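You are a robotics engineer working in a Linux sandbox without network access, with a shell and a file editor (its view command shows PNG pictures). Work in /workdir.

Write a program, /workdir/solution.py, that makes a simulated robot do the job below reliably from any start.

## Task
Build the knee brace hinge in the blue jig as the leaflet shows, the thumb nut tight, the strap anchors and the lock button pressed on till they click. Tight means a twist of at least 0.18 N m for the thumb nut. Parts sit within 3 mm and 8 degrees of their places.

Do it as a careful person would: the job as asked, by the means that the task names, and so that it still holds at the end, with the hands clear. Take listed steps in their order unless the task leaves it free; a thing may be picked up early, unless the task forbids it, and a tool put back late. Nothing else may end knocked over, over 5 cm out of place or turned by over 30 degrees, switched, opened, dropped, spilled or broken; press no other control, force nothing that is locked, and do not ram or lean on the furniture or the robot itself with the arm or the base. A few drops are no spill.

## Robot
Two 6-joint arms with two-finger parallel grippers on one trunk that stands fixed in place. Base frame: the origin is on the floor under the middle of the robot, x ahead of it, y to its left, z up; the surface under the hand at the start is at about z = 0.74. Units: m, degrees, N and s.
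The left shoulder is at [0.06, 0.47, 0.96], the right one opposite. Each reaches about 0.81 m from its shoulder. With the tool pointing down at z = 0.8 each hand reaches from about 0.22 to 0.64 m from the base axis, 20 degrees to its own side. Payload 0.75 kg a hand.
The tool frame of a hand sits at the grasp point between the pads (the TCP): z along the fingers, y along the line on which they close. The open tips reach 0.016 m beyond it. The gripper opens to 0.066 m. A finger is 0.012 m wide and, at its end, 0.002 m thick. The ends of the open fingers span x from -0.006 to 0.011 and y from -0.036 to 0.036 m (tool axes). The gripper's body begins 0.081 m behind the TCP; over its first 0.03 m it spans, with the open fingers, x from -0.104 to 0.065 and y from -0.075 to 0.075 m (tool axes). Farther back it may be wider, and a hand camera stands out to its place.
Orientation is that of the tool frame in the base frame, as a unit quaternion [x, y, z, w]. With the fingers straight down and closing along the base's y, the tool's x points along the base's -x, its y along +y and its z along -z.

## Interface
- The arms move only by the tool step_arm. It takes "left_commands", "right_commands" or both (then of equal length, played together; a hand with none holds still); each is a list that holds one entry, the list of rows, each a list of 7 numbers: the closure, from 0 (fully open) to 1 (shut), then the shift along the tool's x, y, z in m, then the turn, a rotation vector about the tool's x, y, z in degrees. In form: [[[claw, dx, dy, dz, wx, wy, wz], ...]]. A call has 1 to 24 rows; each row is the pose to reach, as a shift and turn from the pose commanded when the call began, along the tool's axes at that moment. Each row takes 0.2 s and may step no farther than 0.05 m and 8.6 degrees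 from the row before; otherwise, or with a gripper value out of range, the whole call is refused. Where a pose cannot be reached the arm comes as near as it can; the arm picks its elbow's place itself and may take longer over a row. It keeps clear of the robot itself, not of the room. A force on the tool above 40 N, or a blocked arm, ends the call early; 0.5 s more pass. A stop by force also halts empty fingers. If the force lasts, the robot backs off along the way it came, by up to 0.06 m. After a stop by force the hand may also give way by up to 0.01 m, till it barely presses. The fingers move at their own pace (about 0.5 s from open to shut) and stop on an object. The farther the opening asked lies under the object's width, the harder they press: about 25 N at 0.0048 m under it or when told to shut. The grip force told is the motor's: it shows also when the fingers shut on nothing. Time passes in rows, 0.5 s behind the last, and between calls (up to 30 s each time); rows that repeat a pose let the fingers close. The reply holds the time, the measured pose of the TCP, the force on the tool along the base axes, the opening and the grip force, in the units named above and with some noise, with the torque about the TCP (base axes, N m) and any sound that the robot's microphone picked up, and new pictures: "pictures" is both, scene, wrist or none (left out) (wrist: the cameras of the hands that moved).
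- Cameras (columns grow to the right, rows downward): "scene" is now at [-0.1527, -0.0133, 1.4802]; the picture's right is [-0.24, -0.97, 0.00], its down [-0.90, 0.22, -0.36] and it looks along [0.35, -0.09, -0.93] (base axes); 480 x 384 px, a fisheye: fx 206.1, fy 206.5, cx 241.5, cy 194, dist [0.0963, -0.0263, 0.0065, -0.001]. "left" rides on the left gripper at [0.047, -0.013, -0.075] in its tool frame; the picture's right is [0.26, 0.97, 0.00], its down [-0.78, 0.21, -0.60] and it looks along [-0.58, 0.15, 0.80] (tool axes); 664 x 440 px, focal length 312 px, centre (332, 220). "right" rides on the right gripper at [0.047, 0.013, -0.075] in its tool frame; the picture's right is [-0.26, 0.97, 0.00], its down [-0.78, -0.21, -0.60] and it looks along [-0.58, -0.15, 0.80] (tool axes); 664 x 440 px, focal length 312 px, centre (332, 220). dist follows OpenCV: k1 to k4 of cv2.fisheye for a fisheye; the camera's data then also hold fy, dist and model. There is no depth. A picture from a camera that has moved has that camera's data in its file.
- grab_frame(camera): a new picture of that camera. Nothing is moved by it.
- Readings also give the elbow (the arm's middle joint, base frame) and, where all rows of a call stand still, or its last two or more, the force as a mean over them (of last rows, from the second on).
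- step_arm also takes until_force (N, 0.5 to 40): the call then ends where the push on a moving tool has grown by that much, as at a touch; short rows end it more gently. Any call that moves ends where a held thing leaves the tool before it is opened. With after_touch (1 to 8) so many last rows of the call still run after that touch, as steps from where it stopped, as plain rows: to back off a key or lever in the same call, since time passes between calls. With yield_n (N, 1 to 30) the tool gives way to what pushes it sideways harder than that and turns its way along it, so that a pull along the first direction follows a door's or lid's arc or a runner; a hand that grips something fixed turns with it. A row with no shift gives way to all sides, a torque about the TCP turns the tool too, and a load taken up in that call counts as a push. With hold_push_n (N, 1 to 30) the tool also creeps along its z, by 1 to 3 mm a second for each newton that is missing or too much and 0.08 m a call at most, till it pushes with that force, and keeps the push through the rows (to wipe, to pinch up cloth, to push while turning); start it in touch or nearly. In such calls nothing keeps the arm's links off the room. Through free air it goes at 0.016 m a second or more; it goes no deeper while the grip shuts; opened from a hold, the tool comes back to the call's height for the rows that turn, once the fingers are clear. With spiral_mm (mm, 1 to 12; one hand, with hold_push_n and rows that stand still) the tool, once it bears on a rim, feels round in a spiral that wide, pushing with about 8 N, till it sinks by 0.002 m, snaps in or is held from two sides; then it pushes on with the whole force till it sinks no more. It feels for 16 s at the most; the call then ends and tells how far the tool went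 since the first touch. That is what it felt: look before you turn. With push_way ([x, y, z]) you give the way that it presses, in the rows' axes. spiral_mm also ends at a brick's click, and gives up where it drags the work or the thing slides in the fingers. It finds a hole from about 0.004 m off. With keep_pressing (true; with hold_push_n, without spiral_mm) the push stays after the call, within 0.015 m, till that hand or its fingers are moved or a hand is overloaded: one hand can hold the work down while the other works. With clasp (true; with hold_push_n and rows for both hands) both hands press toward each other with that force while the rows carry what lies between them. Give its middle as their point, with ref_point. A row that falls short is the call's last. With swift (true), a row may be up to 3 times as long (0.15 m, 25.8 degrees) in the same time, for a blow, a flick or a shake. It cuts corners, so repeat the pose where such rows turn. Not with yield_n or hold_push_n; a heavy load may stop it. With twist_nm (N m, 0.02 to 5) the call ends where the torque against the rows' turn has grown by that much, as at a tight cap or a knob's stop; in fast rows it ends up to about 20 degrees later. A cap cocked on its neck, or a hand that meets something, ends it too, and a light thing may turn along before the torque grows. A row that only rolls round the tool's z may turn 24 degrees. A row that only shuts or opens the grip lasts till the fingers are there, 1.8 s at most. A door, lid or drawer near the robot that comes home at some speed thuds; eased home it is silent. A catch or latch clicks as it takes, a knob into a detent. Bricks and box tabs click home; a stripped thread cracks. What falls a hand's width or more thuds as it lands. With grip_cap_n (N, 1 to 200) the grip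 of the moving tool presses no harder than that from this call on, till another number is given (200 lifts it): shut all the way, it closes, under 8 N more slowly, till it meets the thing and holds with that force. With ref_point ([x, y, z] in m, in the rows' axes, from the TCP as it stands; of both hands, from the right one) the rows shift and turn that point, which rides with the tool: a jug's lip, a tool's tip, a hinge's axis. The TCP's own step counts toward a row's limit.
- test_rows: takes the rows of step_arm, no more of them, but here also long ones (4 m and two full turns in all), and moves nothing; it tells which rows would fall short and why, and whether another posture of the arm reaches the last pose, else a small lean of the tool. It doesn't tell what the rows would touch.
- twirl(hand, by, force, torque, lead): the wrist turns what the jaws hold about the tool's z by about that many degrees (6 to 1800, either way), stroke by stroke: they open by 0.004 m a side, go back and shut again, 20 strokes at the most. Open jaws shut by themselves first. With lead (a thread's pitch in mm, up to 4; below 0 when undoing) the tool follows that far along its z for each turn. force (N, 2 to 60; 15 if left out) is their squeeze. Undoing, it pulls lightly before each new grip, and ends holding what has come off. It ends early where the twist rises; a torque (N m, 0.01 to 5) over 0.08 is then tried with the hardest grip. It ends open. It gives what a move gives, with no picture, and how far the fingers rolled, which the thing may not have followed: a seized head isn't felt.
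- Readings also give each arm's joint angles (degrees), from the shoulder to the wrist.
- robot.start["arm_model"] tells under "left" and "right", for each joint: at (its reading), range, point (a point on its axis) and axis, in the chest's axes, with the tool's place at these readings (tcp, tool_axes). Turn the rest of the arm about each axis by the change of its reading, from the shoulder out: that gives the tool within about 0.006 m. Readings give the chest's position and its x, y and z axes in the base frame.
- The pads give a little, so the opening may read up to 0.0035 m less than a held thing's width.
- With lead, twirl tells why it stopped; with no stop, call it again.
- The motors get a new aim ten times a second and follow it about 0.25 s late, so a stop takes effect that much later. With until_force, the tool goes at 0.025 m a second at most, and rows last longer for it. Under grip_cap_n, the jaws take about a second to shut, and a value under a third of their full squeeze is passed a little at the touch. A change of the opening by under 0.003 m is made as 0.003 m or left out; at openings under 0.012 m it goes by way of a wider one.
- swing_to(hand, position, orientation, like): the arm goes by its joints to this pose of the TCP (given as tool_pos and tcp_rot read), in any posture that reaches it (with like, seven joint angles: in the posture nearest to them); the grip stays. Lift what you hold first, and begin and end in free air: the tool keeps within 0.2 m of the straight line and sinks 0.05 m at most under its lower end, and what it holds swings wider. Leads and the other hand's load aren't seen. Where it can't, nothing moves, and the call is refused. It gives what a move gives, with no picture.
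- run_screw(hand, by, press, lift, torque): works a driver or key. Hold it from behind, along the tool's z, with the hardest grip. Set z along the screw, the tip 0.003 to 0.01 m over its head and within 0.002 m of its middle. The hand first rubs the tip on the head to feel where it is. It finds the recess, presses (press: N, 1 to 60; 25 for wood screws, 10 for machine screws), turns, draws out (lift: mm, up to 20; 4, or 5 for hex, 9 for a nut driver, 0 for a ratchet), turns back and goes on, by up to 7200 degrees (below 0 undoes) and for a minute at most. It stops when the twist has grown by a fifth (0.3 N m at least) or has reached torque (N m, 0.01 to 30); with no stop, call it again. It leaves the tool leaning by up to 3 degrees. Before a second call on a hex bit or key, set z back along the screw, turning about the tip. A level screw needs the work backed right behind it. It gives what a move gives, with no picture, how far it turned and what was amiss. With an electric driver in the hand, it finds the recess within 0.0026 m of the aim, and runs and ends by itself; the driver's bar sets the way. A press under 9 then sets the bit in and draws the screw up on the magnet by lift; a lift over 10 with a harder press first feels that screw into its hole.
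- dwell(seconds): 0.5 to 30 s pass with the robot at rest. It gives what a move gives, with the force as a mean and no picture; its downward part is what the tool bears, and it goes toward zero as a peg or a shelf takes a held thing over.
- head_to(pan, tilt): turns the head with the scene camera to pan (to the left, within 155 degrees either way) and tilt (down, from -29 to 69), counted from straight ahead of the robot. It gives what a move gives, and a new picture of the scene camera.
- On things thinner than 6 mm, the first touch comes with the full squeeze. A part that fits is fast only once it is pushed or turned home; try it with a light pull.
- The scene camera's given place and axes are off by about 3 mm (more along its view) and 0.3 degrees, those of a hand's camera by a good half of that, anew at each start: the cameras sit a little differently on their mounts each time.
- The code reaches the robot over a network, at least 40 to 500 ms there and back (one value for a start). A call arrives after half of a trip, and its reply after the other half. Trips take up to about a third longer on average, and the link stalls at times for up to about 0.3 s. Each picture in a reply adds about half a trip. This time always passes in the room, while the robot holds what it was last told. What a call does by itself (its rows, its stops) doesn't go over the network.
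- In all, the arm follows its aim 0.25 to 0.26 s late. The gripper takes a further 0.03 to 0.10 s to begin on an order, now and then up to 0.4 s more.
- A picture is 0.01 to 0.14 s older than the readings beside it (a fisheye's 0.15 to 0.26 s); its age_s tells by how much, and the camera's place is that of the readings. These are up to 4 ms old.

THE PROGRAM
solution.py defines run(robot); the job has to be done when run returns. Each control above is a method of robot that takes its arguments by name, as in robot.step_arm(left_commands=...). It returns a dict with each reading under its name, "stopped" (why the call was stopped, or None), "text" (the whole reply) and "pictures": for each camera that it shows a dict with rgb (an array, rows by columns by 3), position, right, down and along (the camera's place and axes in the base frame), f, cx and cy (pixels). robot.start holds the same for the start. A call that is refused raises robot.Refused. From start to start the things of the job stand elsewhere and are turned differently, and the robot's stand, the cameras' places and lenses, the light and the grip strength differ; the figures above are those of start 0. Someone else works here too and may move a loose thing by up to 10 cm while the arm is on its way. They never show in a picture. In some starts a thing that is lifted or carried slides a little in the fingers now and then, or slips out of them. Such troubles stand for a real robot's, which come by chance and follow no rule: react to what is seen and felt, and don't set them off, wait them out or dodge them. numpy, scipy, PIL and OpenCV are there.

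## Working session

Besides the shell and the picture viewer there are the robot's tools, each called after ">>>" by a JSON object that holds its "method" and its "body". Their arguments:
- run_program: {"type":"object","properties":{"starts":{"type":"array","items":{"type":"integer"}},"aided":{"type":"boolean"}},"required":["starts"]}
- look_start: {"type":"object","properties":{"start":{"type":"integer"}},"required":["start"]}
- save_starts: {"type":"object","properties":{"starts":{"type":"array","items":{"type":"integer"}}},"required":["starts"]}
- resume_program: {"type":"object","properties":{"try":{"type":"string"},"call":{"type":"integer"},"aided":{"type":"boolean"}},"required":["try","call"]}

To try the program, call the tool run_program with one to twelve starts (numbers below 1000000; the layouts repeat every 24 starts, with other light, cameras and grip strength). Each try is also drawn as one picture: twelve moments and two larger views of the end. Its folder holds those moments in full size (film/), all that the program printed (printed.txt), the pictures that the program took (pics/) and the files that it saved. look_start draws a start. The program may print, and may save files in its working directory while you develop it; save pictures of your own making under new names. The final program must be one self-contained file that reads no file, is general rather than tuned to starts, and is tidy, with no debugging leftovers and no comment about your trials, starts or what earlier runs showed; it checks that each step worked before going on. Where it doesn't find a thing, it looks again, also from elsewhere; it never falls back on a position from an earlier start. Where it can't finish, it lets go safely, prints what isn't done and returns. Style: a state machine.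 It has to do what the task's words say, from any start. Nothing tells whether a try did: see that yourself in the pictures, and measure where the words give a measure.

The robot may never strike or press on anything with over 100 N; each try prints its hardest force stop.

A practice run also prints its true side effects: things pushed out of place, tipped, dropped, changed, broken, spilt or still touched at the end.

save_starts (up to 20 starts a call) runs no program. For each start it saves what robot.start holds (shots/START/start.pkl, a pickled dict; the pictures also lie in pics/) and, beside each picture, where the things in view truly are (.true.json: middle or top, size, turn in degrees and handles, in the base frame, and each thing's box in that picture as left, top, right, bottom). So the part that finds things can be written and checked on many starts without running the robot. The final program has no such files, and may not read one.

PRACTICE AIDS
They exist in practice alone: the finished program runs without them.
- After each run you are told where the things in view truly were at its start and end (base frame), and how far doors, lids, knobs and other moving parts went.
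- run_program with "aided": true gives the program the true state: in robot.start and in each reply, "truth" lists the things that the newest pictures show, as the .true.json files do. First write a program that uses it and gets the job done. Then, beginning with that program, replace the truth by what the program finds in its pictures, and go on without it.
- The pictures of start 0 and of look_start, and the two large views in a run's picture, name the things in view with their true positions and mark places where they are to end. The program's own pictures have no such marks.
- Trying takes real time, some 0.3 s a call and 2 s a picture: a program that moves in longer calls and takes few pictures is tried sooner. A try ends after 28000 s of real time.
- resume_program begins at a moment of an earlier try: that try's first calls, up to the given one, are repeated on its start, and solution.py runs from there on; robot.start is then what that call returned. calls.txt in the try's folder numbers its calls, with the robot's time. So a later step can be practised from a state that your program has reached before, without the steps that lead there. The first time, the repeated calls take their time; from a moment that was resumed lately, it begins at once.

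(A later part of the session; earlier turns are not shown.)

```bash
cd /workdir; cat src/b_models.py src/g_scene.py
```

```text
# ---------------------------------------------------------------- what the things look like (mm)

# Colour of each surface as a share of the table's (red, green, blue), and how much its brightness varies.
COLOURS = {
    "unknown": (0.6, 0.6, 0.6, 3.0), "table": (0.95, 0.95, 0.95, 0.12), "finger": (0.17, 0.17, 0.16, 0.5),
    "blue": (0.48, 0.67, 0.87, 0.18), "block": (1.08, 1.06, 0.98, 0.1), "block side": (0.5, 0.52, 0.52, 0.35),
    "steel": (0.5, 0.52, 0.55, 0.38), "wood": (0.73, 0.56, 0.36, 0.25), "navy": (0.19, 0.34, 0.66, 0.25),
    "black": (0.27, 0.27, 0.27, 0.27), "nylon": (1.0, 1.0, 0.91, 0.17), "bore": (0.55, 0.55, 0.5, 0.35),
    "alu": (0.95, 0.97, 0.95, 0.15), "hole": (0.35, 0.3, 0.25, 0.5), "teal": (0.35, 0.8, 0.8, 0.2),
    "orange": (1.1, 0.65, 0.35, 0.2), "grey": (0.75, 0.77, 0.77, 0.12), "grey side": (0.5, 0.5, 0.5, 0.25),
    "red": (0.86, 0.27, 0.24, 0.25), "green": (0.25, 0.65, 0.3, 0.25), "foam": (0.13, 0.17, 0.3, 0.3),
    "shell": (0.55, 0.56, 0.58, 0.18), "slot": (0.25, 0.25, 0.25, 0.3), "brass": (0.55, 0.38, 0.1, 0.35),
    "dark": (0.08, 0.07, 0.07, 0.5), "strip": (0.65, 0.65, 0.62, 0.4), "dark red": (0.35, 0.08, 0.07, 0.4),
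}
SIGNS = list(itertools.product((1, -1), repeat=2))
NESTS = ((105, 19), (195, 19), (-95, 26), (-175, 26))
WASHER_PEGS = ((28.5, -80), (28.5, -20), (-28.5, -20))
PIN_HOLES = {"green pin": (-18.6, 10.75), "red pin": (-18.6, -10.75)}


def jig_solids():
    solids = [prism("blue", oblong(121.6, 458, 0, 10), 0, 12.2)]
    for y, top in NESTS:
        outline = oblong(80, 37.8, 0, y)
        solids += [prism("block side", outline, 12.2, top), mark("block", outline, top)]
        pins = [(51.2, 0), (-51.2, 0)] + [(28 * s, 28.5 * t) for s, t in SIGNS]
        solids += [peg(a, y + b, 2.8, 12.2, top + 9, 2, 1.9) for a, b in pins]
    solids += [peg(38.1, 10.6 * s, 2.8, 12.2, 55.6, 2, 1.9) for s in (1, -1)]
    solids += [peg(23.15 * s, 23.15 * t, 2.8, 12.2, 28.5, 2, 1.9) for s, t in SIGNS]
    return solids + [prism("steel", ring(3.9, 51.8 * s, 10 + 221 * t), 12.2, 16.7) for s, t in SIGNS]


def tray_solids():
    solids = [prism("wood", oblong(110, 519.4, 1.5, 9.8), 0, 7.3), prism("wood", oblong(20, 62, -28.5, -102, 3), 7.3, 22)]
    solids += [prism("wood", oblong(94.5, 7, 0, y), 7.3, 18) for y in (110, 235)]
    for x, y in WASHER_PEGS + ((-4.8, -200),):
        solids += [prism("wood", ring(6, x, y), 7.3, 18), prism("steel", ring(3, x, y), 18, 23.3, seen=False)]
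    return solids


def tabbed(colour, radius, width, low, high):
    return [prism(colour, ring(radius), low, high), prism(colour, oblong(24, width, 32), low, high)]


def bar_solids(end, holes, label):
    outline = np.vstack([ring(11, 0, end - 11 * np.sign(end)), oblong(22, abs(end) - 11, 0, (end - 11 * np.sign(end)) / 2)])
    return [prism("alu", outline, 0, 4), prism("alu", ring(13.9), 0, 4.01), mark("hole", ring(4.5), 4),
            *[mark("hole", ring(4.75, 0, y), 4) for y in holes], mark(label, oblong(15.7, 39.7, 0, sum(holes) / 2), 4)]


def plate_solids():
    holes = [ring(3.45, *hole) for hole in (*PIN_HOLES.values(), (-21.5, 0))] + [ring(4.45)]
    return tabbed("grey side", 29, 14.1, 0, 8) + tabbed("grey", 29, 14.1, 8, 8.03) + [mark("hole", hole, 8, 2) for hole in holes]


def pin_solids(colour):
    head = stack(colour, (ring(5.2), 25), (ring(5.95), 25.7), (ring(5.95), 34.3), (ring(5.2), 35))
    return [head, prism("steel", ring(3), 0, 25)]


def cuff_solids():
    outline = oblong(94.9, 49.8, round_=12)
    return [prism("foam", outline, 0, 5.6), prism("shell", outline, 5.6, 11.5), peg(0, 0, 4.05, 11.5, 26, 2.9, 1.6),
            *[mark("slot", oblong(4, 34, x), 11.5) for x in (38, -38)]]


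def nut_solids():
    return [prism("black", ring(18, sides=12), 12, 24), prism("brass", ring(8.6, sides=24), 0, 12), mark("dark", ring(4.1), 24)]


def button_solids():
    return [prism("red", oblong(33.9, 21.9, round_=4), 4, 15), prism("red", oblong(31.7, 15.7), 0, 4), mark("dark red", ring(4.5), 15)]


def anchor_solids():
    return [prism("black", oblong(51.7, 27.8, round_=3.3), 3.5, 15), prism("black", oblong(49.8, 21.6), 0, 3.5),
            mark("dark", ring(4.5), 15), *[mark("strip", oblong(5.4, 22.2, x), 15) for x in (18.6, -18.6)]]


def finger_solids(side):
    """One finger of the shut gripper, in the tool's frame."""
    tip = [[x, y, 16] for x in (8.8, -1.07) for y in (-0.24, 1.27)]
    middle = [[-18, 4.28, -33], [-18, 17.87, -33], [18.89, 4.79, -33], [18.89, 21.77, -33]]
    back = list(itertools.product((-27, 21), (6, 27), (-57,)))
    knuckle = [[x, y, z] for x, z in ring(9, 19, -49) for y in (5, 28)]
    root = list(itertools.product((-27, 21), (6, 30), (-81,)))
    pieces = (tip + middle, middle + back, back + knuckle + root)
    return [Solid(np.multiply(piece, [1, side, 1]), "finger", seen=piece is pieces[0]) for piece in pieces]


FINGERS = {side: finger_solids(side) for side in (1, -1)}
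PALM = [prism("finger", oblong(50, 150, -2), -111, -81, seen=False), prism("finger", oblong(64, 64), -200, -111, seen=False),
        prism("finger", oblong(80, 50, -64), -150, -95, seen=False)]
LENS = [prism("finger", oblong(40, 60, 45), -105, -75, seen=False)]
TABLE = [prism("table", oblong(700, 1300), -20, 0, seen=False)]

# period: the turn in degrees after which a thing looks the same (0: round). grips: where the fingertips may take it,
# each as (direction of the hand in degrees, x, y, z, width between the fingers), the best ones first.
Kind = namedtuple("Kind", "solids period grips")
KINDS = {
    "jig": Kind(jig_solids(), 360, []),
    "tray": Kind(tray_solids(), 360, []),
    "cuff": Kind(cuff_solids(), 180, [(0, x, 0, 9, 50) for x in (0, -12, 12)] + [(way, 0, 0, 20.5, 8) for way in range(15, 180, 15)]),
    "pad": Kind([prism("navy", ring(28.5), 0, 10)], 0, [(0, 0, 0, 8.5, 58)]),
    "hub": Kind(tabbed("black", 28.9, 13.7, 0, 5.7) + [peg(0, 0, 3.95, 5.7, 46, 2, 3.1)], 360,
                [(way, 0, 0, 36, 8) for way in range(-84, 85, 6)]),
    "washer": Kind([prism("nylon", ring(13), 0, 3), mark("bore", ring(4.5), 3)], 0, [(0, 0, 0, 2, 26)]),
    "thigh bar": Kind(bar_solids(221.6, (105, 195), "teal") + [peg(0, 55, 4, 4, 13, 2.4, 2.1)], 360,
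                      [(-90, 0, y, 2.5, 22) for y in (135, 125, 145, 155)]),
    "calf bar": Kind(bar_solids(-199.2, (-95, -175), "orange"), 360, [(90, 0, -y, 2.5, 22) for y in (135, 125, 115, 145, 160)]),
    "plate": Kind(plate_solids(), 360, [(way, 0, 0, 4.5, 58) for way in range(-66, 67, 6)]),
    "green pin": Kind(pin_solids("green"), 0, [(0, 0, 0, 31.5, 12)]),
    "red pin": Kind(pin_solids("red"), 0, [(0, 0, 0, 31.5, 12)]),
    "nut": Kind(nut_solids(), 30, [(15, 0, 0, 19, 35)]),
    "button": Kind(button_solids(), 180, [(0, 0, 0, 11.5, 22), (90, 0, 0, 11.5, 34)]),
    "anchor": Kind(anchor_solids(), 180, [(0, 0, 0, 11.5, 28), (90, 0, 0, 11.5, 52)]),
}


def squeezed(kind, opening):
    """A soft part as it looks between the fingers."""
    share = (opening - 0.5 * MM) / np.ptp(kind.solids[0].corners[:, 1])
    return kind._replace(solids=[Solid(solid.corners / MM * [1, share, 1], solid.colour) for solid in kind.solids])


TRAY_PLACES = [("washer", *at, 18) for at in WASHER_PEGS] + [
    ("plate", -4.8, -200, 18), ("green pin", -28.5, -80.8, 8), ("red pin", -28.5, -122.8, 8),
    ("thigh bar", 28.8, 45, 18), ("calf bar", -26.2, 250, 18)]


# ---------------------------------------------------------------- keeping track of the table by sight

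def level(shift, yaw):
    """Covariance for a thing that lies flat."""
    return spread(shift, 0.05 * DEG, yaw, 0.15 * MM)


LOOSE = level(4 * MM, 8 * DEG)
PATTERNS = {name: Pattern(kind.solids) for name, kind in KINDS.items() if kind.grips}


class Scene:
    def __init__(self, robot):
        self.belief = Belief()
        self.arms = {hand: Arm(robot, self.belief, hand) for hand in HANDS}
        self.things = []
        self.jig = self.tray = None

    def add(self, name, parent, local, cov, play):
        self.things.append(Thing(self.belief, name, parent, local, cov, play))
        return self.things[-1]

    def calibrate(self, arm, shot):
        """Find how the camera sits on its mount from the outline of the fingers."""
        solids = [Solid(apply(place, solid.corners) / MM, solid.colour, solid.seen) for finger, place in arm.fingers() for solid in finger]
        wall = [([prism("table", oblong(3000, 3000), 500, 510, seen=False)], np.eye(4))]
        place, cov = self.belief.expect(arm.camera, arm.tool)
        fit = fit_thing(shot, solids, place, 2 * cov, wall)
        if fit.support > 0.35:
            self.belief.absorb(arm.camera, arm.tool, fit)
        return fit.support > 0.35

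    def fit(self, arm, shot, solids, start, prior, thing=None, steady=False):
        """Fit solids in a shot amid all else. With steady, what stands on the table moves along with them."""
        view = inverse(arm.camera.world())
        hands = [(solids, view @ other.tool.world() @ place) for other in self.arms.values()
                 for solids, place in other.fingers() + [(PALM, np.eye(4))] * (other is not arm)]
        rest = [other for other in self.things if other is not thing and not other.lost]
        hands += [(other.kind.solids, view @ other.world()) for other in rest if isinstance(other.parent, Tool)]
        standing = [(other.kind.solids, view @ other.world()) for other in rest if not isinstance(other.parent, Tool)]
        standing.append((TABLE, view @ pose([0.69, 0, TABLE_Z])))
        if not steady:
            return fit_thing(shot, solids, start, prior, hands + standing)
        back = inverse(view @ thing.world())
        return fit_thing(shot, solids, start, prior, hands, [(other, back @ place) for other, place in standing])

    def see_fixture(self, arm, shot, fixture):
        """Take the camera's pose from the jig or the tray."""
        place, cov = self.belief.expect(arm.camera, fixture)
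        corners = apply(place, fixture.kind.solids[0].corners)
        if (shot.inside(shot.project(corners)) & (corners[:, 2] > 0.02)).sum() < 4:
            return False
        turning = both_halves(np.eye(3)) @ lever(place[:3, 3])
        prior = 2 * cov + turning @ spread(0.7 * MM, 0.3 * DEG) @ turning.T
        fits = [self.fit(arm, shot, fixture.kind.solids, place, prior, fixture, True)]
        draws = np.random.default_rng(0).multivariate_normal(np.zeros(6), cov + turning @ spread(1 * MM, 0.5 * DEG) @ turning.T, 6)
        for draw in draws:
            if fits[-1].support > 0.6 or not fits[0].count or fits[0].support > 0.45 and np.trace(cov[3:, 3:]) < DEG ** 2:
                break
            fits.append(self.fit(arm, shot, fixture.kind.solids, nudge(place, draw), prior + cov, fixture, True))
        fit = max(fits, key=lambda f: f.support)
        LOG(f"  {arm.hand} {fixture.name} {fit.support:.2f} n{fit.count:.0f} tries {len(fits)}", shot, arm, fixture, fit)
        if fit.support < 0.42 or fit.count < 25:
            return False
        if self.belief.surprise(arm.camera, fixture, fit) > 25:
            arm.tool.forget(0.0)
        self.belief.absorb(arm.camera, fixture, fit)
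        return True

    def see(self, arm, shot, thing, least=0.5):
        """Update a part's pose. Tells whether it is about where it was believed to be."""
        place, cov = self.belief.expect(arm.camera, thing)
        axes = both_halves(arm.camera.world()[:3, :3].T @ thing.outer()[:3, :3])
        play = axes @ thing.play @ axes.T
        fit = self.fit(arm, shot, thing.kind.solids, place, 2 * cov + 0.02 * play, thing)
        if fit.support < 0.75:
            wide = self.fit(arm, shot, thing.kind.solids, place, 2 * cov + play, thing)
            fit = wide if wide.count > 1.1 * fit.count and wide.support > fit.support else fit
        if thing.name == "hub" and thing.parent is None:
            fit = self.best_turn(arm, shot, thing.kind, fit, 2 * cov + play, thing)
        LOG(f"  {arm.hand} {thing.name} {fit.support:.2f} n{fit.count:.0f}", shot, arm, thing, fit)
        if fit.support < least or fit.count < 8:
            return False
        if self.belief.surprise(arm.camera, thing, fit) > 20:
            thing.loosen(thing.play + np.diag([0, 0, 0, 0, 0, yaw_of(inverse(place) @ fit.place) ** 2]))
        self.belief.absorb(arm.camera, thing, fit)
        return True

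    def best_turn(self, arm, shot, kind, fit, prior, thing=None):
        """A thing that is nearly round may fit better when turned."""
        turned = [self.fit(arm, shot, kind.solids, fit.place @ yawed(angle * DEG), prior, thing) for angle in range(18, 360, 18)]
        best = max(turned, key=lambda other: other.support)
        return best if best.support > fit.support + 0.02 else fit

    def photograph(self, arm):
        shot = arm.shot()
        shot.anchored = any([self.see_fixture(arm, shot, fixture) for fixture in (self.jig, self.tray)])
        return shot

    def look(self, arm, *things):
        shot = self.photograph(arm)
        return [self.see(arm, shot, thing) for thing in things]

    def hidden(self, arm, shot):
        """For every second pixel, whether the camera's own fingers are in the way."""
        mask = np.zeros(shot.image[::2, ::2].shape[:2], np.uint8)
        fingers = [(solids, inverse(arm.camera.local) @ place) for solids, place in arm.fingers()]
        for piece in Sketch(shot, fingers).pieces:
            fill_hull(mask, piece[3] / 2, 1)
        return grown(mask, 3) > 0

    def discover(self, arm, shot, names, floor):
        """Parts of these names that stand in plain view on free ground up to floor high, as (name, fit), best first."""
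        camera, hidden = arm.camera.world(), self.hidden(arm, shot)
        view = inverse(camera)
        places, relief = grid((0.3, 0.9), (-0.64, 0.64), 0.004, TABLE_Z), Relief(self.standing())
        places[:, 2] = relief.heights(places, 0)
        seen = apply(view, places)
        places = places[shot.inside(shot.project(seen)) & (seen[:, 2] > 0.03) & (np.linalg.norm(seen, axis=1) < 0.5)]
        places = places[relief.heights(places, 5) < np.minimum(places[:, 2], TABLE_Z + floor) + MM]
        prior = both_halves(view[:3, :3]) @ spread(5 * MM, 0.7 * DEG, 8 * DEG, 1.5 * MM) @ both_halves(camera[:3, :3])
        found = []
        for name in names:
            kind = KINDS[name]
            for score, place in spot(shot, camera, hidden, PATTERNS[name], places, np.arange(0, kind.period or 1, 12) * DEG):
                fit = self.fit(arm, shot, kind.solids, view @ place, prior)
                if name == "hub" and fit.support > 0.5:
                    fit = self.best_turn(arm, shot, kind, fit, prior)
                outline = shot.project(apply(fit.place, np.vstack([solid.corners for solid in kind.solids])))
                cells = np.clip(outline / 2, 0, np.array(hidden.shape[::-1]) - 1).astype(int)
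                plain = np.mean(shot.inside(outline) & ~hidden[cells[:, 1], cells[:, 0]])
                LOG(f"  ? {name} {place[:2, 3].round(3)} score {score:.2f} support {fit.support:.2f} n{fit.count:.0f} plain {plain:.2f}")
                if fit.support > 0.6 and plain > (0.7 if fit.support > 0.9 else 0.8):
                    found.append((fit.support + 0.3 * score, name, fit))
        return [(name, fit) for _, name, fit in sorted(found, key=lambda entry: -entry[0])]

    def take_stock(self, arm, shot, wanted, floor=0.0):
        """Add to the known things those of the wanted names (a list, with repeats) that this shot shows."""
        wanted = list(wanted)
        for thing in self.things:
            if thing.lost and thing.name in wanted and self.see(arm, shot, thing, 0.65):
                thing.lost = False
                wanted.remove(thing.name)
        for name, fit in self.discover(arm, shot, set(wanted), floor):
            place = arm.camera.world() @ fit.place
            ground = Relief(self.standing()).heights(place[None, :3, 3], 4)[0]
            if name in wanted and ground < TABLE_Z + floor + MM:
                wanted.remove(name)
                thing = self.add(name, None, pose([*place[:2, 3], ground], rot_z(yaw_of(place))), level(0.02, 10 * DEG), LOOSE)
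                self.belief.absorb(arm.camera, thing, fit)
                LOG(f"  + {name} {thing.world()[:3, 3].round(3)} {yaw_of(thing.world()) / DEG:.0f}", shot, arm, thing, fit)

    def standing(self, *but):
        return [thing for thing in self.things if not (thing.lost or thing in but or isinstance(thing.parent, Tool))]


def grid(xs, ys, step, z):
    return np.array([(x, y, z) for x in np.arange(*xs, step) for y in np.arange(*ys, step)])
```

```bash
cd /workdir; cat src/a_geometry.py src/d_arm_model.py src/e_belief.py
```

```text
import itertools
from collections import namedtuple

import cv2
import numpy as np
from scipy.spatial import ConvexHull
from scipy.spatial.transform import Rotation

MM = 0.001
DEG = np.pi / 180
TABLE_Z = 0.74
DOWN = np.array([0.0, 0.0, -1.0])
HANDS = ("left", "right")
SIDE = {"left": 1.0, "right": -1.0}


# ---------------------------------------------------------------- poses (4 x 4 matrices)

def turn(vector):
    return cv2.Rodrigues(np.asarray(vector, float))[0]


def turn_vector(matrix):
    return Rotation.from_matrix(matrix).as_rotvec()


def rot_y(angle):
    return turn([0.0, angle, 0.0])


def rot_z(angle):
    return turn([0.0, 0.0, angle])


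def pose(position=(0, 0, 0), rotation=None):
    result = np.eye(4)
    result[:3, 3] = position
    if rotation is not None:
        result[:3, :3] = rotation
    return result


def yawed(angle):
    return pose(rotation=rot_z(angle))


def inverse(t):
    return pose(-t[:3, :3].T @ t[:3, 3], t[:3, :3].T)


def apply(t, points):
    return np.asarray(points) @ t[:3, :3].T + t[:3, 3]


def nudge(t, step):
    """Shift by step[:3] and turn by step[3:] about the pose's own origin, in its parent's axes."""
    return pose(t[:3, 3] + step[:3], turn(step[3:]) @ t[:3, :3])


def gap(a, b):
    """The step that nudges b to a."""
    return np.r_[a[:3, 3] - b[:3, 3], turn_vector(a[:3, :3] @ b[:3, :3].T)]


def shifted(t, shift):
    return pose(t[:3, 3] + shift, t[:3, :3])


def raised(t, height):
    return shifted(t, [0, 0, height])


def swivelled(t, centre, angle):
    """A pose turned about the upright through centre."""
    return pose(centre, rot_z(angle)) @ shifted(t, -centre)


def heading_of(tool):
    return np.arctan2(-tool[1, 0], -tool[0, 0])


def backed(tool, up, back=0.0):
    """A hand's pose, raised and drawn back from where it is heading."""
    return shifted(tool, rot_z(heading_of(tool)) @ [-back, 0, up])


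def yaw_of(t):
    return np.arctan2(t[1, 0] - t[0, 1], t[0, 0] + t[1, 1])


def tilt_of(t):
    return np.arccos(np.clip(t[2, 2], -1, 1))


def wrap(angle, period=2 * np.pi):
    return (angle + period / 2) % period - period / 2


def norm(vector):
    return float(np.linalg.norm(vector))


def spread(shift, tilt, yaw=None, height=None):
    """Covariance of a pose step."""
    height = shift if height is None else height
    yaw = tilt if yaw is None else yaw
    return np.diag(np.square([shift, shift, height, tilt, tilt, yaw]))


def lever(arm):
    """Takes a step about one point to the same step about a point that lies arm away."""
    result = np.eye(6)
    result[:3, 3:] = np.cross(np.eye(3), -np.asarray(arm, float))
    return result


def both_halves(rotation):
    """Takes a step into other axes."""
    return np.kron(np.eye(2), rotation)


# ---------------------------------------------------------------- convex solids

class Solid:
    """A convex piece of a thing. Corners are given in mm."""

    def __init__(self, corners, colour, seen=True):
        self.corners = np.asarray(corners, float) * MM
        self.colour = colour
        self.seen = seen
        hull = ConvexHull(self.corners)
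        self.planes = hull.equations[np.unique(hull.equations.round(5), axis=0, return_index=True)[1]]
        self.triangles = self.corners[hull.simplices]

    def skin(self, spacing):
        """Points all over its surface."""
        points = []
        for triangle in self.triangles:
            count = int(np.linalg.norm(triangle - np.roll(triangle, 1, 0), axis=1).max() / spacing * 1.5) + 1
            shares = np.array([(i, j, count - i - j) for i in range(count + 1) for j in range(count + 1 - i)]) / count
            points.append(shares @ triangle)
        points = np.vstack(points)
        return np.vstack([self.corners, points[np.unique(np.rint(points / spacing), axis=0, return_index=True)[1]]])


def ring(radius, x=0.0, y=0.0, sides=None, phase=0.0):
    sides = sides or (12 if radius < 3 else 20 if radius < 8 else 44)
    angles = (np.arange(sides) + phase) * 2 * np.pi / sides
    return np.c_[x + radius * np.cos(angles), y + radius * np.sin(angles)]


def oblong(length, width, x=0.0, y=0.0, round_=0.0):
    """Outline that is length long along x, with points along long sides so that it can be cut at the camera."""
    a, b = length / 2 - round_, width / 2 - round_
    if round_:
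        arc = np.linspace(0, np.pi / 2, 6)
        quarter = np.c_[a + round_ * np.cos(arc), b + round_ * np.sin(arc)]
    else:
        quarter = np.array([[a, b]])
    along_x = [[u, width / 2] for u in np.arange(0, a - 5, 20)] if length > 70 else []
    along_y = [[length / 2, v] for v in np.arange(0, b - 5, 20)] if width > 70 else []
    quarter = np.vstack([quarter, *along_x, *along_y])
    return np.vstack([quarter * s for s in ((1, 1), (1, -1), (-1, 1), (-1, -1))]) + [x, y]


def stack(colour, *levels, seen=True):
    """The solid spanned by outlines at heights."""
    return Solid(np.vstack([np.c_[line, np.full(len(line), z)] for line, z in levels]), colour, seen)


def prism(colour, outline, low, high, seen=True):
    return stack(colour, (outline, low), (outline, high), seen=seen)


def mark(colour, outline, z, layer=1):
    return prism(colour, outline, z, z + 0.03 * layer)


def peg(x, y, radius, low, high, tip, point):
    """A steel pin whose last tip mm taper to the radius point."""
    sides = len(ring(radius))
    return stack("steel", (ring(radius, x, y), low), (ring(radius, x, y), high - tip), (ring(point, x, y, sides), high))


def fill_hull(image, pixels, value):
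    hull = cv2.convexHull(np.clip(pixels * 16, -1e6, 1e6).round().astype(np.int32))
    cv2.fillConvexPoly(image, hull, value, shift=4)


def grown(image, cells):
    return cv2.dilate(image, cv2.getStructuringElement(cv2.MORPH_ELLIPSE, (2 * cells + 1, 2 * cells + 1)))


# ---------------------------------------------------------------- the arms' geometry

UPPER_ARM, FOREARM, HAND, FULL_OPENING = 0.3059, 0.3, 0.2, 0.066
# The joint angles that plans keep within. The wrist stays bent one way: the arm can't follow a path through straight.
JOINT_LOW = np.array([-170, -85, 19, -140, 15, -165])
JOINT_HIGH = np.array([170, 81, 160, 140, 120, 165])
JOINT_ZERO = np.array([0, 11.31, -11.31, 0, 0, 0]) * DEG


def shoulder(hand):
    return np.array([0.06, 0.47 * SIDE[hand], 0.96])


def camera_mount(hand):
    side = SIDE[hand]
    right, along = np.array([0.2563 * side, 0.9666, 0]), np.array([-0.5769, 0.1523 * side, 0.8025])
    axes = Rotation.from_matrix(np.c_[right, np.cross(along, right), along]).as_matrix()
    return pose([0.0471, -0.0125 * side, -0.0753], axes)


def forward(hand, q):
    """The tool's pose at these joint angles, and how a step of it follows from a step of the joints."""
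    side = SIDE[hand]
    axes = ([0, 0, -side], [0, 1, 0], [0, 1, 0], [0, 0, -side], [0, 1, 0], [0, 0, -side])
    links = (0, UPPER_ARM, FOREARM, 0, 0, HAND)
    rotation, point, joints = np.eye(3), shoulder(hand), []
    for axis, angle, link in zip(axes, q, links):
        joints.append((point, rotation @ axis))
        rotation = rotation @ turn(np.multiply(axis, angle))
        point = point + rotation[:, 2] * link
    points, ways = np.array(joints).transpose(1, 0, 2)
    return pose(point, rotation), np.c_[np.cross(ways, point - points), ways].T


def joints_for(hand, tool):
    """The joint angles for a tool pose, with the elbow up and the wrist bent the usual way."""
    side = SIDE[hand]
    wrist = tool[:3, 3] - HAND * tool[:3, 2] - shoulder(hand)
    length = min(norm(wrist), UPPER_ARM + FOREARM - 1e-6)
    heading = np.arctan2(wrist[1], wrist[0])
    elbow = np.arccos(np.clip((length ** 2 - UPPER_ARM ** 2 - FOREARM ** 2) / (2 * UPPER_ARM * FOREARM), -1, 1))
    lift = np.arctan2(norm(wrist[:2]), wrist[2]) - np.arctan2(FOREARM * np.sin(elbow), UPPER_ARM + FOREARM * np.cos(elbow))
    rest = (rot_z(heading) @ rot_y(lift + elbow)).T @ tool[:3, :3]
    roll, bend, spin = np.arctan2(rest[1, 2], rest[0, 2]), np.arccos(np.clip(rest[2, 2], -1, 1)), np.arctan2(rest[2, 1], -rest[2, 0])
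    return np.array([-side * heading, lift, elbow, -side * roll, bend, -side * spin])


def weight_torques(hand, q):
    """About what the arm's own weight asks of each joint."""
    tool, slopes = forward(hand, q)
    torques = slopes.T @ lever(-0.11 * tool[:3, 2]).T @ [0, 0, -9.0, 0, 0, 0]
    return torques + np.array([0, 3.8 * np.sin(q[1]), 0, 0, 0, 0]) + np.array([0, 1.4, 1.4, 0, 0, 0]) * np.sin(q[1] + q[2])


def leaning(heading, tilt):
    """The tool's orientation with the fingers leaning toward heading by tilt, and closing level."""
    return rot_z(heading) @ rot_y(-tilt) @ np.diag([-1.0, 1.0, -1.0])


def heading_to(hand, point):
    return np.arctan2(point[1] - shoulder(hand)[1], point[0] - shoulder(hand)[0])


# ---------------------------------------------------------------- where everything is believed to be

class Belief:
    """One Kalman filter over the arms' reading errors, the cameras' mounts and the poses of all things."""

    def __init__(self):
        self.cov = np.zeros((0, 0))
        self.members = []

    def enrol(self, member, cov):
        first = len(self.cov)
        self.cov = np.pad(self.cov, (0, len(cov)))
        self.cov[first:, first:] = cov
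        self.members.append(member)
        return slice(first, len(self.cov))

    def restart(self, rows, cov):
        self.cov[rows] = 0
        self.cov[:, rows] = 0
        self.cov[rows, rows] = cov

    def relation(self, frame, thing):
        """The thing's pose in a frame, and how a step of that follows from the unknowns."""
        outer, inner = frame.world(), thing.world()
        slopes = thing.slopes(inner[:3, 3]) - frame.slopes(inner[:3, 3])
        return inverse(outer) @ inner, both_halves(outer[:3, :3].T) @ slopes

    def expect(self, frame, thing):
        place, slopes = self.relation(frame, thing)
        return place, slopes @ self.cov @ slopes.T

    def surprise(self, camera, thing, fit):
        """Squared distance, in standard deviations, of a fit from what was expected."""
        place, cov = self.expect(camera, thing)
        pull = fit.pull + fit.weight @ gap(fit.place, place)
        step = cov @ np.linalg.solve(np.eye(6) + fit.weight @ cov, pull)
        return step @ np.linalg.solve(cov, step)

    def absorb(self, camera, thing, fit):
        total = np.zeros(len(self.cov))
        for _ in range(2):
            place, slopes = self.relation(camera, thing)
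            gain = self.cov @ slopes.T @ np.linalg.inv(np.eye(6) + fit.weight @ slopes @ self.cov @ slopes.T)
            step = gain @ (fit.pull + fit.weight @ (gap(fit.place, place) + slopes @ total)) - total
            for member in self.members:
                member.correct(step[member.rows])
            total += step
        self.cov = self.cov - gain @ fit.weight @ slopes @ self.cov
        self.cov = (self.cov + self.cov.T) / 2


class Frame:
    """A pose that rides with a parent, or stands in the base frame."""

    def __init__(self, belief, parent, local, cov):
        self.belief, self.parent, self.local = belief, parent, local
        self.rows = belief.enrol(self, cov)

    def outer(self):
        return self.parent.world() if self.parent else np.eye(4)

    def world(self):
        return self.outer() @ self.local

    def slopes(self, point):
        result = self.parent.slopes(point) if self.parent else np.zeros((6, len(self.belief.cov)))
        result[:, self.rows] = lever(point - self.world()[:3, 3]) @ both_halves(self.outer()[:3, :3])
        return result

    def correct(self, step):
        self.local = nudge(self.local, step)

    def loosen(self, cov):
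        self.belief.cov[self.rows, self.rows] += cov


class Thing(Frame):
    """play is the covariance of how it may have moved unseen."""

    def __init__(self, belief, name, parent, local, cov, play):
        super().__init__(belief, parent, local, cov)
        self.name, self.kind, self.play = name, KINDS[name], play
        self.lost = False

    def put(self, parent, local, cov, play):
        self.parent, self.local, self.play, self.lost = parent, local, play, False
        self.kind = KINDS[self.name]
        self.belief.restart(self.rows, cov)

    def hand_over(self, parent):
        """From now on it rides with another parent."""
        self.local, slopes = self.belief.relation(parent, self)
        self.parent = parent
        self.belief.cov[self.rows] = slopes @ self.belief.cov
        self.belief.cov[:, self.rows] = self.belief.cov @ slopes.T


class Tool:
    """The true pose of a hand, from the joint angles that go with its reading.

    The errors are: each joint's zero, the give of four joints under the arm's weight, the place of the arm's base,
    that of the hand on the wrist, and a rest that is forgotten as the hand moves on.
    """

    REST = spread(0.5 * MM, 0.14 * DEG)

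    def __init__(self, belief, hand, q):
        self.belief, self.hand, self.q = belief, hand, q
        sizes = np.r_[np.array([0.7, 1.0, 1.5, 2.5, 2.0, 2.0]) * DEG, np.array([0.05, 0.1, 0.5, 0.5]) * DEG,
                      [1 * MM] * 3, [0.15 * DEG] * 3, [1 * MM] * 3, [0.4 * DEG] * 3, np.sqrt(np.diag(self.REST))]
        self.errors = np.zeros(len(sizes))
        self.rows = belief.enrol(self, np.diag(sizes ** 2))
        self.cached = None

    def model(self, q):
        """The true pose at these joint angles, and how a step of it follows from the errors."""
        tool, joints = forward(self.hand, q + self.errors[:6])
        load = (weight_torques(self.hand, q) - [0, 8.5, 3.8, 0, 0, 0])[1:5]
        slopes = np.c_[joints, joints[:, 1:5] * load, lever(tool[:3, 3] - shoulder(self.hand)), both_halves(tool[:3, :3]), np.eye(6)]
        return nudge(tool, slopes[:, 6:] @ self.errors[6:]), slopes

    def joints(self, tool):
        """The joint angles that would be read with the hand truly at this pose."""
        aim = tool
        for _ in range(3):
            q = joints_for(self.hand, aim) - self.errors[:6]
            aim = nudge(tool, -self.model(q)[1][:, 6:] @ self.errors[6:])
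        return q

    def world(self):
        self.cached = self.cached or self.model(self.q)
        return self.cached[0]

    def slopes(self, point):
        result = np.zeros((6, len(self.belief.cov)))
        result[:, self.rows] = lever(point - self.world()[:3, 3]) @ self.cached[1]
        return result

    def correct(self, step):
        self.errors = self.errors + step
        self.cached = None

    def follow(self, q):
        moved = gap(forward(self.hand, q)[0], forward(self.hand, self.q)[0])
        self.q, self.cached = q, None
        self.forget(np.exp(-norm(moved[:3]) / 0.06 - norm(moved[3:]) / 0.5 - 0.01))

    def forget(self, keep):
        rest = slice(self.rows.stop - 6, self.rows.stop)
        self.errors[-6:] *= keep
        self.belief.cov[rest] *= keep
        self.belief.cov[:, rest] *= keep
        self.belief.cov[rest, rest] += (1 - keep ** 2) * self.REST
        self.cached = None
```

```bash
cd /workdir; cat src/c_vision.py
```

```text
# ---------------------------------------------------------------- pictures and edges

def table_white(rgb):
    """The colour of the table: the bluer ones among the brightest greys."""
    colours = rgb[::4, ::4].reshape(-1, 3) + 1.0
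    level = colours.mean(1)
    greys = colours[np.ptp(colours, axis=1) < 0.25 * level]
    greys = greys[greys.mean(1) > 0.75 * np.percentile(greys.mean(1), 97)] if len(greys) else colours
    blueness = greys[:, 2] / greys[:, 0]
    return np.median(greys[blueness >= np.percentile(blueness, 40)], 0)


class Shot:
    """A hand camera's picture with its colours scaled so that the table is white."""

    def __init__(self, picture, white):
        self.f = picture["f"]
        self.centre = np.array([picture["cx"], picture["cy"]]) - 0.5
        self.image = cv2.GaussianBlur(picture["rgb"].astype(np.float32) / np.float32(white), (0, 0), 0.6)
        self.size = np.array(self.image.shape[1::-1])
        self.slopes = None
        self.likenesses = {}

    def project(self, points):
        return points[..., :2] / np.maximum(points[..., 2:], 1e-4) * self.f + self.centre

    def rays(self, pixels):
        return np.c_[(pixels - self.centre) / self.f, np.ones(len(pixels))]

    def inside(self, pixels, margin=4):
        return ((pixels > margin) & (pixels < self.size - 1 - margin)).all(-1)

    def colours(self, pixels):
        return cv2.remap(self.image, pixels.astype(np.float32), None, cv2.INTER_LINEAR, borderMode=cv2.BORDER_REPLICATE)

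    def likeness(self, colour):
        """For every second pixel, how well it has this colour (0 to 1)."""
        if colour not in self.likenesses:
            offs = {c: self.image[::2, ::2] - COLOUR_MEAN[c] for c in (colour, COLOUR_INDEX["table"])}
            far = {c: (off @ COLOUR_WEIGHT[c] * off).sum(-1) for c, off in offs.items()}
            self.likenesses[colour] = (far[colour] <= far[COLOUR_INDEX["table"]] + 1) / (1 + np.square(far[colour] / 10))
        return self.likenesses[colour]

    def slope_at(self, pixels):
        if self.slopes is None:
            soft = cv2.GaussianBlur(self.image, (0, 0), 1.5)
            self.slopes = np.dstack([cv2.Sobel(soft, -1, 1, 0, scale=0.5), cv2.Sobel(soft, -1, 0, 1, scale=0.5)])
        index = np.clip(np.rint(pixels).astype(int), 0, self.size - 1)
        return self.slopes[index[..., 1], index[..., 0]]


def contrast_table():
    """For each pair of colours: the direction that tells them apart best, scaled to 1, and how clear that is."""
    means = np.array([COLOURS[c][:3] for c in COLOURS])
    covs = [np.outer(m, m) * COLOURS[c][3] ** 2 + np.outer(m - m.mean(), m - m.mean()) * 0.15 ** 2
            + np.eye(3) * (0.02 + 0.03 * m.mean()) ** 2 for c, m in zip(COLOURS, means)]
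    way, clear = np.zeros((len(means), len(means), 3)), np.zeros((len(means), len(means)))
    for i, j in itertools.permutations(range(len(means)), 2):
        direction = np.linalg.solve(covs[i] + covs[j], means[i] - means[j])
        strength = direction @ (means[i] - means[j]) + 1e-9
        way[i, j] = direction / strength
        noise = 0.012 * norm(way[i, j])
        clear[i, j] = min(1.0, np.sqrt(strength) / 2.5, 0.08 / noise) if strength > 0.8 else 0.0
    return means, np.linalg.inv(covs), way, clear


COLOUR_INDEX = {name: i for i, name in enumerate(COLOURS)}
COLOUR_MEAN, COLOUR_WEIGHT, COLOUR_WAY, COLOUR_CLEAR = contrast_table()


class Sketch:
    """How a list of (solids, pose in the camera) would appear in a shot."""

    def __init__(self, shot, things):
        self.shot = shot
        self.things = things
        self.pieces = []
        for owner, (solids, place) in enumerate(things):
            for solid in solids:
                corners = apply(place, solid.corners)
                ahead = np.flatnonzero(corners[:, 2] > 0.004)
                if len(ahead) < 3:
                    continue
                pixels = shot.project(corners[ahead])
                low, high = pixels.min(0), pixels.max(0)
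                if len(ahead) < len(corners):
                    low, high = low - 2000, high + 2000
                if (high > 0).all() and (low < shot.size).all():
                    self.pieces.append((owner, solid, ahead, pixels, low, high))
        self.colours = np.array([COLOUR_INDEX[p[1].colour] for p in self.pieces] + [COLOUR_INDEX["unknown"]])

    def cast(self, pixels):
        """Index of the piece that each pixel shows (-1 for none), and its depth."""
        rays = self.shot.rays(pixels)
        depth, hit = np.full(len(rays), np.inf), np.full(len(rays), -1)
        u, v = pixels[:, 0], pixels[:, 1]
        for k, (owner, solid, _, _, low, high) in enumerate(self.pieces):
            near = np.flatnonzero((u >= low[0]) & (u <= high[0]) & (v >= low[1]) & (v <= high[1]))
            if len(near):
                place = self.things[owner][1]
                normals = solid.planes[:, :3] @ place[:3, :3].T
                slope = rays[near] @ normals.T + 1e-12
                reach = (normals @ place[:3, 3] - solid.planes[:, 3]) / slope
                enter = np.where(slope < 0, reach, 0).max(1)
                leave = np.where(slope > 0, reach, np.inf).min(1)
                first = (enter < leave) & (enter > 0) & (enter < depth[near])
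                depth[near[first]], hit[near[first]] = enter[first], k
        return hit, depth

    def edges(self, spacing=4.0):
        """Points on the visible outlines of the first thing, where the colour should change."""
        found = [np.zeros((0, 6))]
        place = self.things[0][1]
        for k, (owner, solid, ahead, pixels, _, _) in enumerate(self.pieces):
            if owner > 0 or not solid.seen:
                continue
            hull = cv2.convexHull(pixels.astype(np.float32), returnPoints=False)[:, 0]
            after = np.roll(hull, -1)
            sides = pixels[after] - pixels[hull]
            lengths = np.linalg.norm(sides, axis=1) + 1e-9
            useful = np.minimum(lengths, 700)
            ends = np.cumsum(useful)
            at = np.arange(spacing / 2, ends[-1], spacing if ends[-1] < 700 else 2 * spacing)
            side = np.searchsorted(ends, at)
            part = 1 - (ends[side] - at) / useful[side]
            first, second = ahead[hull[side]], ahead[after[side]]
            depths = apply(place, solid.corners)[:, 2]
            part = part * depths[first] / (part * depths[first] + (1 - part) * depths[second])
            points = solid.corners[first] * (1 - part[:, None]) + solid.corners[second] * part[:, None]
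            normals = (sides / lengths[:, None])[side][:, ::-1] * [1, -1]
            found.append(np.c_[np.full(len(at), k), points, normals])
        found = np.vstack(found)
        found = found[self.shot.inside(self.shot.project(apply(place, found[:, 1:4])))]
        piece, points, normals = found[:, 0].astype(int), apply(place, found[:, 1:4]), found[:, 4:]
        offsets = np.array([-2.5, -0.4, 0.4, 2.5, -6.0, 6.0])
        hit, depth = self.cast((self.shot.project(points) + offsets[:, None, None] * normals).reshape(-1, 2))
        hit, depth = hit.reshape(6, -1), depth.reshape(6, -1)
        colour = self.colours[hit]
        finger = colour == COLOUR_INDEX["finger"]
        keep = (hit[1] == piece) & (colour[2] == colour[3]) & (COLOUR_CLEAR[colour[1], colour[2]] > 0)
        keep &= (colour[0] == colour[1]) | (COLOUR_CLEAR[colour[0], colour[1]] < 0.5)
        keep &= depth[2] > points[:, 2] - 0.002
        keep &= finger[1] | ~(finger[2] | (finger & (depth < points[:, 2] + 0.004)).any(0))
        return Edges(found[keep, 1:4], normals[keep], colour[1][keep], colour[2][keep])


Edges = namedtuple("Edges", "point normal inner outer")


def unlike(colours, index):
    """Squared distance of colours (points by samples by 3) from the colour expected at each point."""
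    off = colours - COLOUR_MEAN[index][:, None]
    return (off @ COLOUR_WEIGHT[index] * off).sum(-1)


def find_edges(shot, edges, pixels, reach):
    """Along each normal: the offset of the best-fitting colour step, and how convincing it is (0 to 1)."""
    reach = np.broadcast_to(reach, len(pixels))
    span = int(np.ceil(reach.max())) + 4
    offsets = np.arange(-span, span + 0.1, 0.5)
    line = pixels[:, None] + offsets[:, None] * edges.normal[:, None]
    along = edges.normal[:, None, ::-1] * [1, -1]
    profile = (shot.colours(line) + shot.colours(line + along) + shot.colours(line - along)) / 3
    value = np.einsum("nkc,nc->nk", profile, COLOUR_WAY[edges.inner, edges.outer])
    step = (value[:, 2:-8] + value[:, 3:-7] - value[:, 7:-3] - value[:, 8:-2]) / 2
    offsets = offsets[5:-5]
    fitting = 1 / (1 + (unlike(profile[:, :-10], edges.inner) + unlike(profile[:, 10:], edges.outer)) / 25)
    peak = np.zeros(step.shape, bool)
    peak[:, 1:-1] = (step[:, 1:-1] >= step[:, :-2]) & (step[:, 1:-1] > step[:, 2:])
    quality = np.clip(step / 0.45, 0, 1) * np.minimum(1.4 * fitting, 1) * peak * (step > 0.1)
    best = np.clip((quality * np.exp(-np.square(offsets / reach[:, None]))).argmax(1), 1, len(offsets) - 2)
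    rows = np.arange(len(best))
    before, here, after = step[rows, best - 1], step[rows, best], step[rows, best + 1]
    fine = np.clip(0.5 * (before - after) / np.minimum(before - 2 * here + after, -1e-6), -0.5, 0.5)
    offset = offsets[best] + 0.5 * fine
    return offset, quality[rows, best] * (np.abs(offset) < 1.3 * reach)


def best_shift(shot, edges, pixels, reach):
    """The shift of the whole sketch, up to reach pixels, that lays its edges on the picture's."""
    pick = np.arange(0, len(pixels), max(1, len(pixels) // 250))
    pattern = -np.einsum("nd,nc->ndc", edges.normal[pick], COLOUR_WAY[edges.inner[pick], edges.outer[pick]]).reshape(-1, 6)
    steps = np.arange(-(reach // 2) * 2, reach + 1, 2.0)
    shifts = np.array(list(itertools.product(steps, steps)))
    response = np.einsum("snk,nk->sn", shot.slope_at(pixels[pick] + shifts[:, None]), pattern.astype(np.float32))
    score = np.clip(response, -0.2, 0.6) @ COLOUR_CLEAR[edges.inner[pick], edges.outer[pick]]
    return shifts[(score * (1 - 0.15 * (shifts ** 2).sum(1) / reach ** 2)).argmax()]


def pixel_slopes(shot, points):
    """How the pixels of points (camera frame) move with a shift and a turn of them about the camera."""
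    x, y, z = points.T
    zero = np.zeros(len(z))
    by_shift = (shot.f / z)[:, None, None] * np.stack([np.c_[zero + 1, zero, -x / z], np.c_[zero, zero + 1, -y / z]], 1)
    return np.concatenate([by_shift, np.cross(points[:, None], by_shift)], 2)


# place: the thing's pose in the camera. A step d from there costs d' weight d / 2 - pull' d.
# support: the share of its edges that the picture bears out. count: how many of those there are.
Fit = namedtuple("Fit", "place weight pull support count")


def fit_thing(shot, solids, start, prior, others, carried=()):
    """Lay a thing's edges on the picture, from the pose start with covariance prior. Carried things move with it."""
    place, stiffness = start, np.linalg.inv(prior)
    edges, reach = None, None
    for stage, narrowing in enumerate((None, 1.0, 0.8, 0.55, 0.35, 0.2)):
        if stage in (0, 4) or norm(gap(place, sketched)[:3]) > 0.002 or norm(gap(place, sketched)[3:]) > 0.03:
            sketched = place
            edges = Sketch(shot, [(solids, place)] + [(s, place @ p) for s, p in carried] + others).edges()
        if len(edges.point) < 10:
            return Fit(place, np.zeros((6, 6)), np.zeros(6), 0.0, 0.0)
        points = apply(place, edges.point)
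        pixels = shot.project(points)
        slopes = pixel_slopes(shot, points) @ lever(-place[:3, 3])
        if stage == 0:
            mean = slopes.mean(0)
            doubt = mean @ prior @ mean.T
            reach = min(11.0, 3 * np.sqrt(np.einsum("ndi,ij,ndj->", slopes, prior, slopes) / len(pixels) / 2))
            if np.trace(doubt) > 8:
                shift = best_shift(shot, edges, pixels, min(70, 2.2 * np.sqrt(np.trace(doubt))))
                place = nudge(place, prior @ mean.T @ np.linalg.solve(doubt + np.eye(2), shift))
                off_mean = slopes - mean
                reach = min(reach, 4 + 2.5 * np.sqrt(np.einsum("ndi,ij,ndj->", off_mean, prior, off_mean) / len(pixels) / 2))
            continue
        now = max(2.5, reach * narrowing)
        offset, quality = find_edges(shot, edges, pixels, now)
        per_mm = shot.f * MM / points[:, 2]
        clear = COLOUR_CLEAR[edges.inner, edges.outer]
        noise = np.hypot(0.25 * now, 0.2 * per_mm)
        weights = quality * clear / (noise ** 2 + offset ** 2)
        rows = np.c_[np.einsum("nd,ndk->nk", edges.normal, slopes), np.hypot(0.25, 0.1 * per_mm)]
        weight, pull = rows.T @ (rows * weights[:, None]), rows.T @ (weights * offset)
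        swelling = weight[:6, 6] / (weight[6, 6] + 1)
        weight, pull = weight[:6, :6] - np.outer(swelling, weight[6, :6]), pull[:6] - swelling * pull[6]
        step = np.linalg.solve(weight + stiffness, pull + stiffness @ gap(start, place))
        place, pull = nudge(place, step), pull - weight @ step
    good = clear @ ((quality > 0.25) & (np.abs(offset - rows[:, :6] @ step) < 0.9 + 0.25 * per_mm))
    size = np.ptp(edges.point, axis=0).max() + 0.005
    softer = np.linalg.inv(np.eye(6) + weight @ spread(0.1 * MM, 0.15 * MM / size))
    return Fit(place, softer @ weight, softer @ pull, good / (clear.sum() + 2), good)


# ---------------------------------------------------------------- finding things

class Pattern:
    """Points on a thing's top with their colours, and points just beside it."""

    def __init__(self, solids):
        corners = np.vstack([solid.corners for solid in solids])
        cell = max(0.7 * MM, np.ptp(corners, axis=0).max() / 250)
        origin = corners[:, :2].min(0) - 14 * cell
        owner = np.zeros((np.ptp(corners[:, :2], axis=0) / cell + 29).astype(int)[::-1], np.uint8)
        solids = sorted(solids, key=lambda solid: solid.corners[:, 2].max())
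        for k, solid in enumerate(solids):
            fill_hull(owner, (solid.corners[:, :2] - origin) / cell, k + 1)
        tops = np.array([0] + [solid.corners[:, 2].max() for solid in solids])
        colours = np.array([0] + [COLOUR_INDEX[solid.colour] for solid in solids])

        def some(mask, count):
            cells = np.argwhere(mask)
            cells = cells[np.random.default_rng(0).permutation(len(cells))[:count]]
            return cells[:, ::-1] * cell + origin, owner[tuple(cells.T)]

        inner, which = some((owner > 0) & (grown(owner, 2) == 255 - grown(255 - owner, 2)), 70)
        self.inner, self.colours = np.c_[inner, tops[which]], colours[which]
        self.main = np.bincount(self.colours).argmax()
        beside = some((grown(owner, 8) > 0) & (grown(owner, 4) == 0), 40)[0]
        self.beside = [np.c_[beside, np.full(len(beside), z)] for z in (0, np.median(self.inner[:, 2]))]


def spot(shot, camera, hidden, pattern, places, yaws):
    """Of upright poses at these places and yaws, the best-looking ones that lie apart, as (score, pose)."""
    view = inverse(camera)

    def sample(points, colour):
        pixels = shot.project(points)
        index = np.clip(pixels / 2, 0, np.array(hidden.shape[::-1]) - 1).astype(int)
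        unseen = hidden[index[..., 1], index[..., 0]] | ~shot.inside(pixels, 1) | (points[..., 2] < 0.02)
        return np.where(unseen, 0.25, shot.likeness(colour)[index[..., 1], index[..., 0]])

    centres = apply(view, places)
    probes = pattern.inner[pattern.colours == pattern.main][:12] @ view[:3, :3].T
    likely = sample(centres[:, None] + probes, pattern.main).mean(1) > 0.33
    places, centres = places[likely], centres[likely]
    scores = np.zeros((len(places), len(yaws)))
    for k, yaw in enumerate(yaws):
        axes = (view[:3, :3] @ rot_z(yaw)).T
        for colour in np.unique(pattern.colours):
            scores[:, k] += sample(centres[:, None] + pattern.inner[pattern.colours == colour] @ axes, colour).sum(1)
        spill = np.minimum(*[sample(centres[:, None] + points @ axes, pattern.main) for points in pattern.beside])
        scores[:, k] = scores[:, k] / len(pattern.inner) - spill.mean(1)
    found = []
    while len(found) < 5 and scores.size and scores.max() > 0.3:
        at, k = np.unravel_index(scores.argmax(), scores.shape)
        found.append((scores[at, k], pose(places[at], rot_z(yaws[k]))))
        scores[np.linalg.norm(places - places[at], axis=1) < 0.022] = 0
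    return found


def find_board(picture, board, tint):
    """The pose of the bluish (tint 1) or brownish (-1) oblong board in the head's picture, or None."""
    cell, white = 0.003, table_white(picture["rgb"])
    low, high = board.corners.min(0), board.corners.max(0)
    size = (np.rint((high - low)[1::-1] / cell / 2).astype(int) * 2 + 1)
    lens = np.array([[picture["f"], 0, picture["cx"] - 0.5], [0, picture["fy"], picture["cy"] - 0.5], [0, 0, 1]])
    cells = np.dstack(np.meshgrid(np.arange(-90, 91), np.arange(-170, 171), [0], indexing="ij")) * cell
    best = (0.35, None)
    for yaw in np.arange(-20, 20.5, 1) * DEG:
        places = apply(pose([0.55, 0, TABLE_Z + 0.7 * high[2]], rot_z(yaw)), cells)
        seen = apply(inverse(picture_pose(picture)), places)
        pixels = cv2.fisheye.distortPoints(seen[..., :2] / seen[..., 2:], lens, np.array(picture["dist"], float))
        colours = cv2.remap(picture["rgb"], pixels.astype(np.float32), None, cv2.INTER_LINEAR) / white
        tinted = np.clip(tint * (colours[..., 2] - colours[..., 0]) / 0.25 - 0.2, 0, 1)
        inner, outer = (cv2.boxFilter(tinted, -1, tuple(s.tolist()), normalize=False) for s in (size, size + 12))
        score = (inner - 1.5 * (outer - inner)) / size.prod()
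        if score.max() > best[0]:
            centre = places[np.unravel_index(score.argmax(), score.shape)] - rot_z(yaw) @ (low + high) / 2
            best = (score.max(), pose([*centre[:2], TABLE_Z], rot_z(yaw)))
    return best[1]


def picture_pose(picture):
    axes = np.array([picture["right"], picture["down"], picture["along"]]).T
    return pose(picture["position"], Rotation.from_matrix(axes).as_matrix())
```

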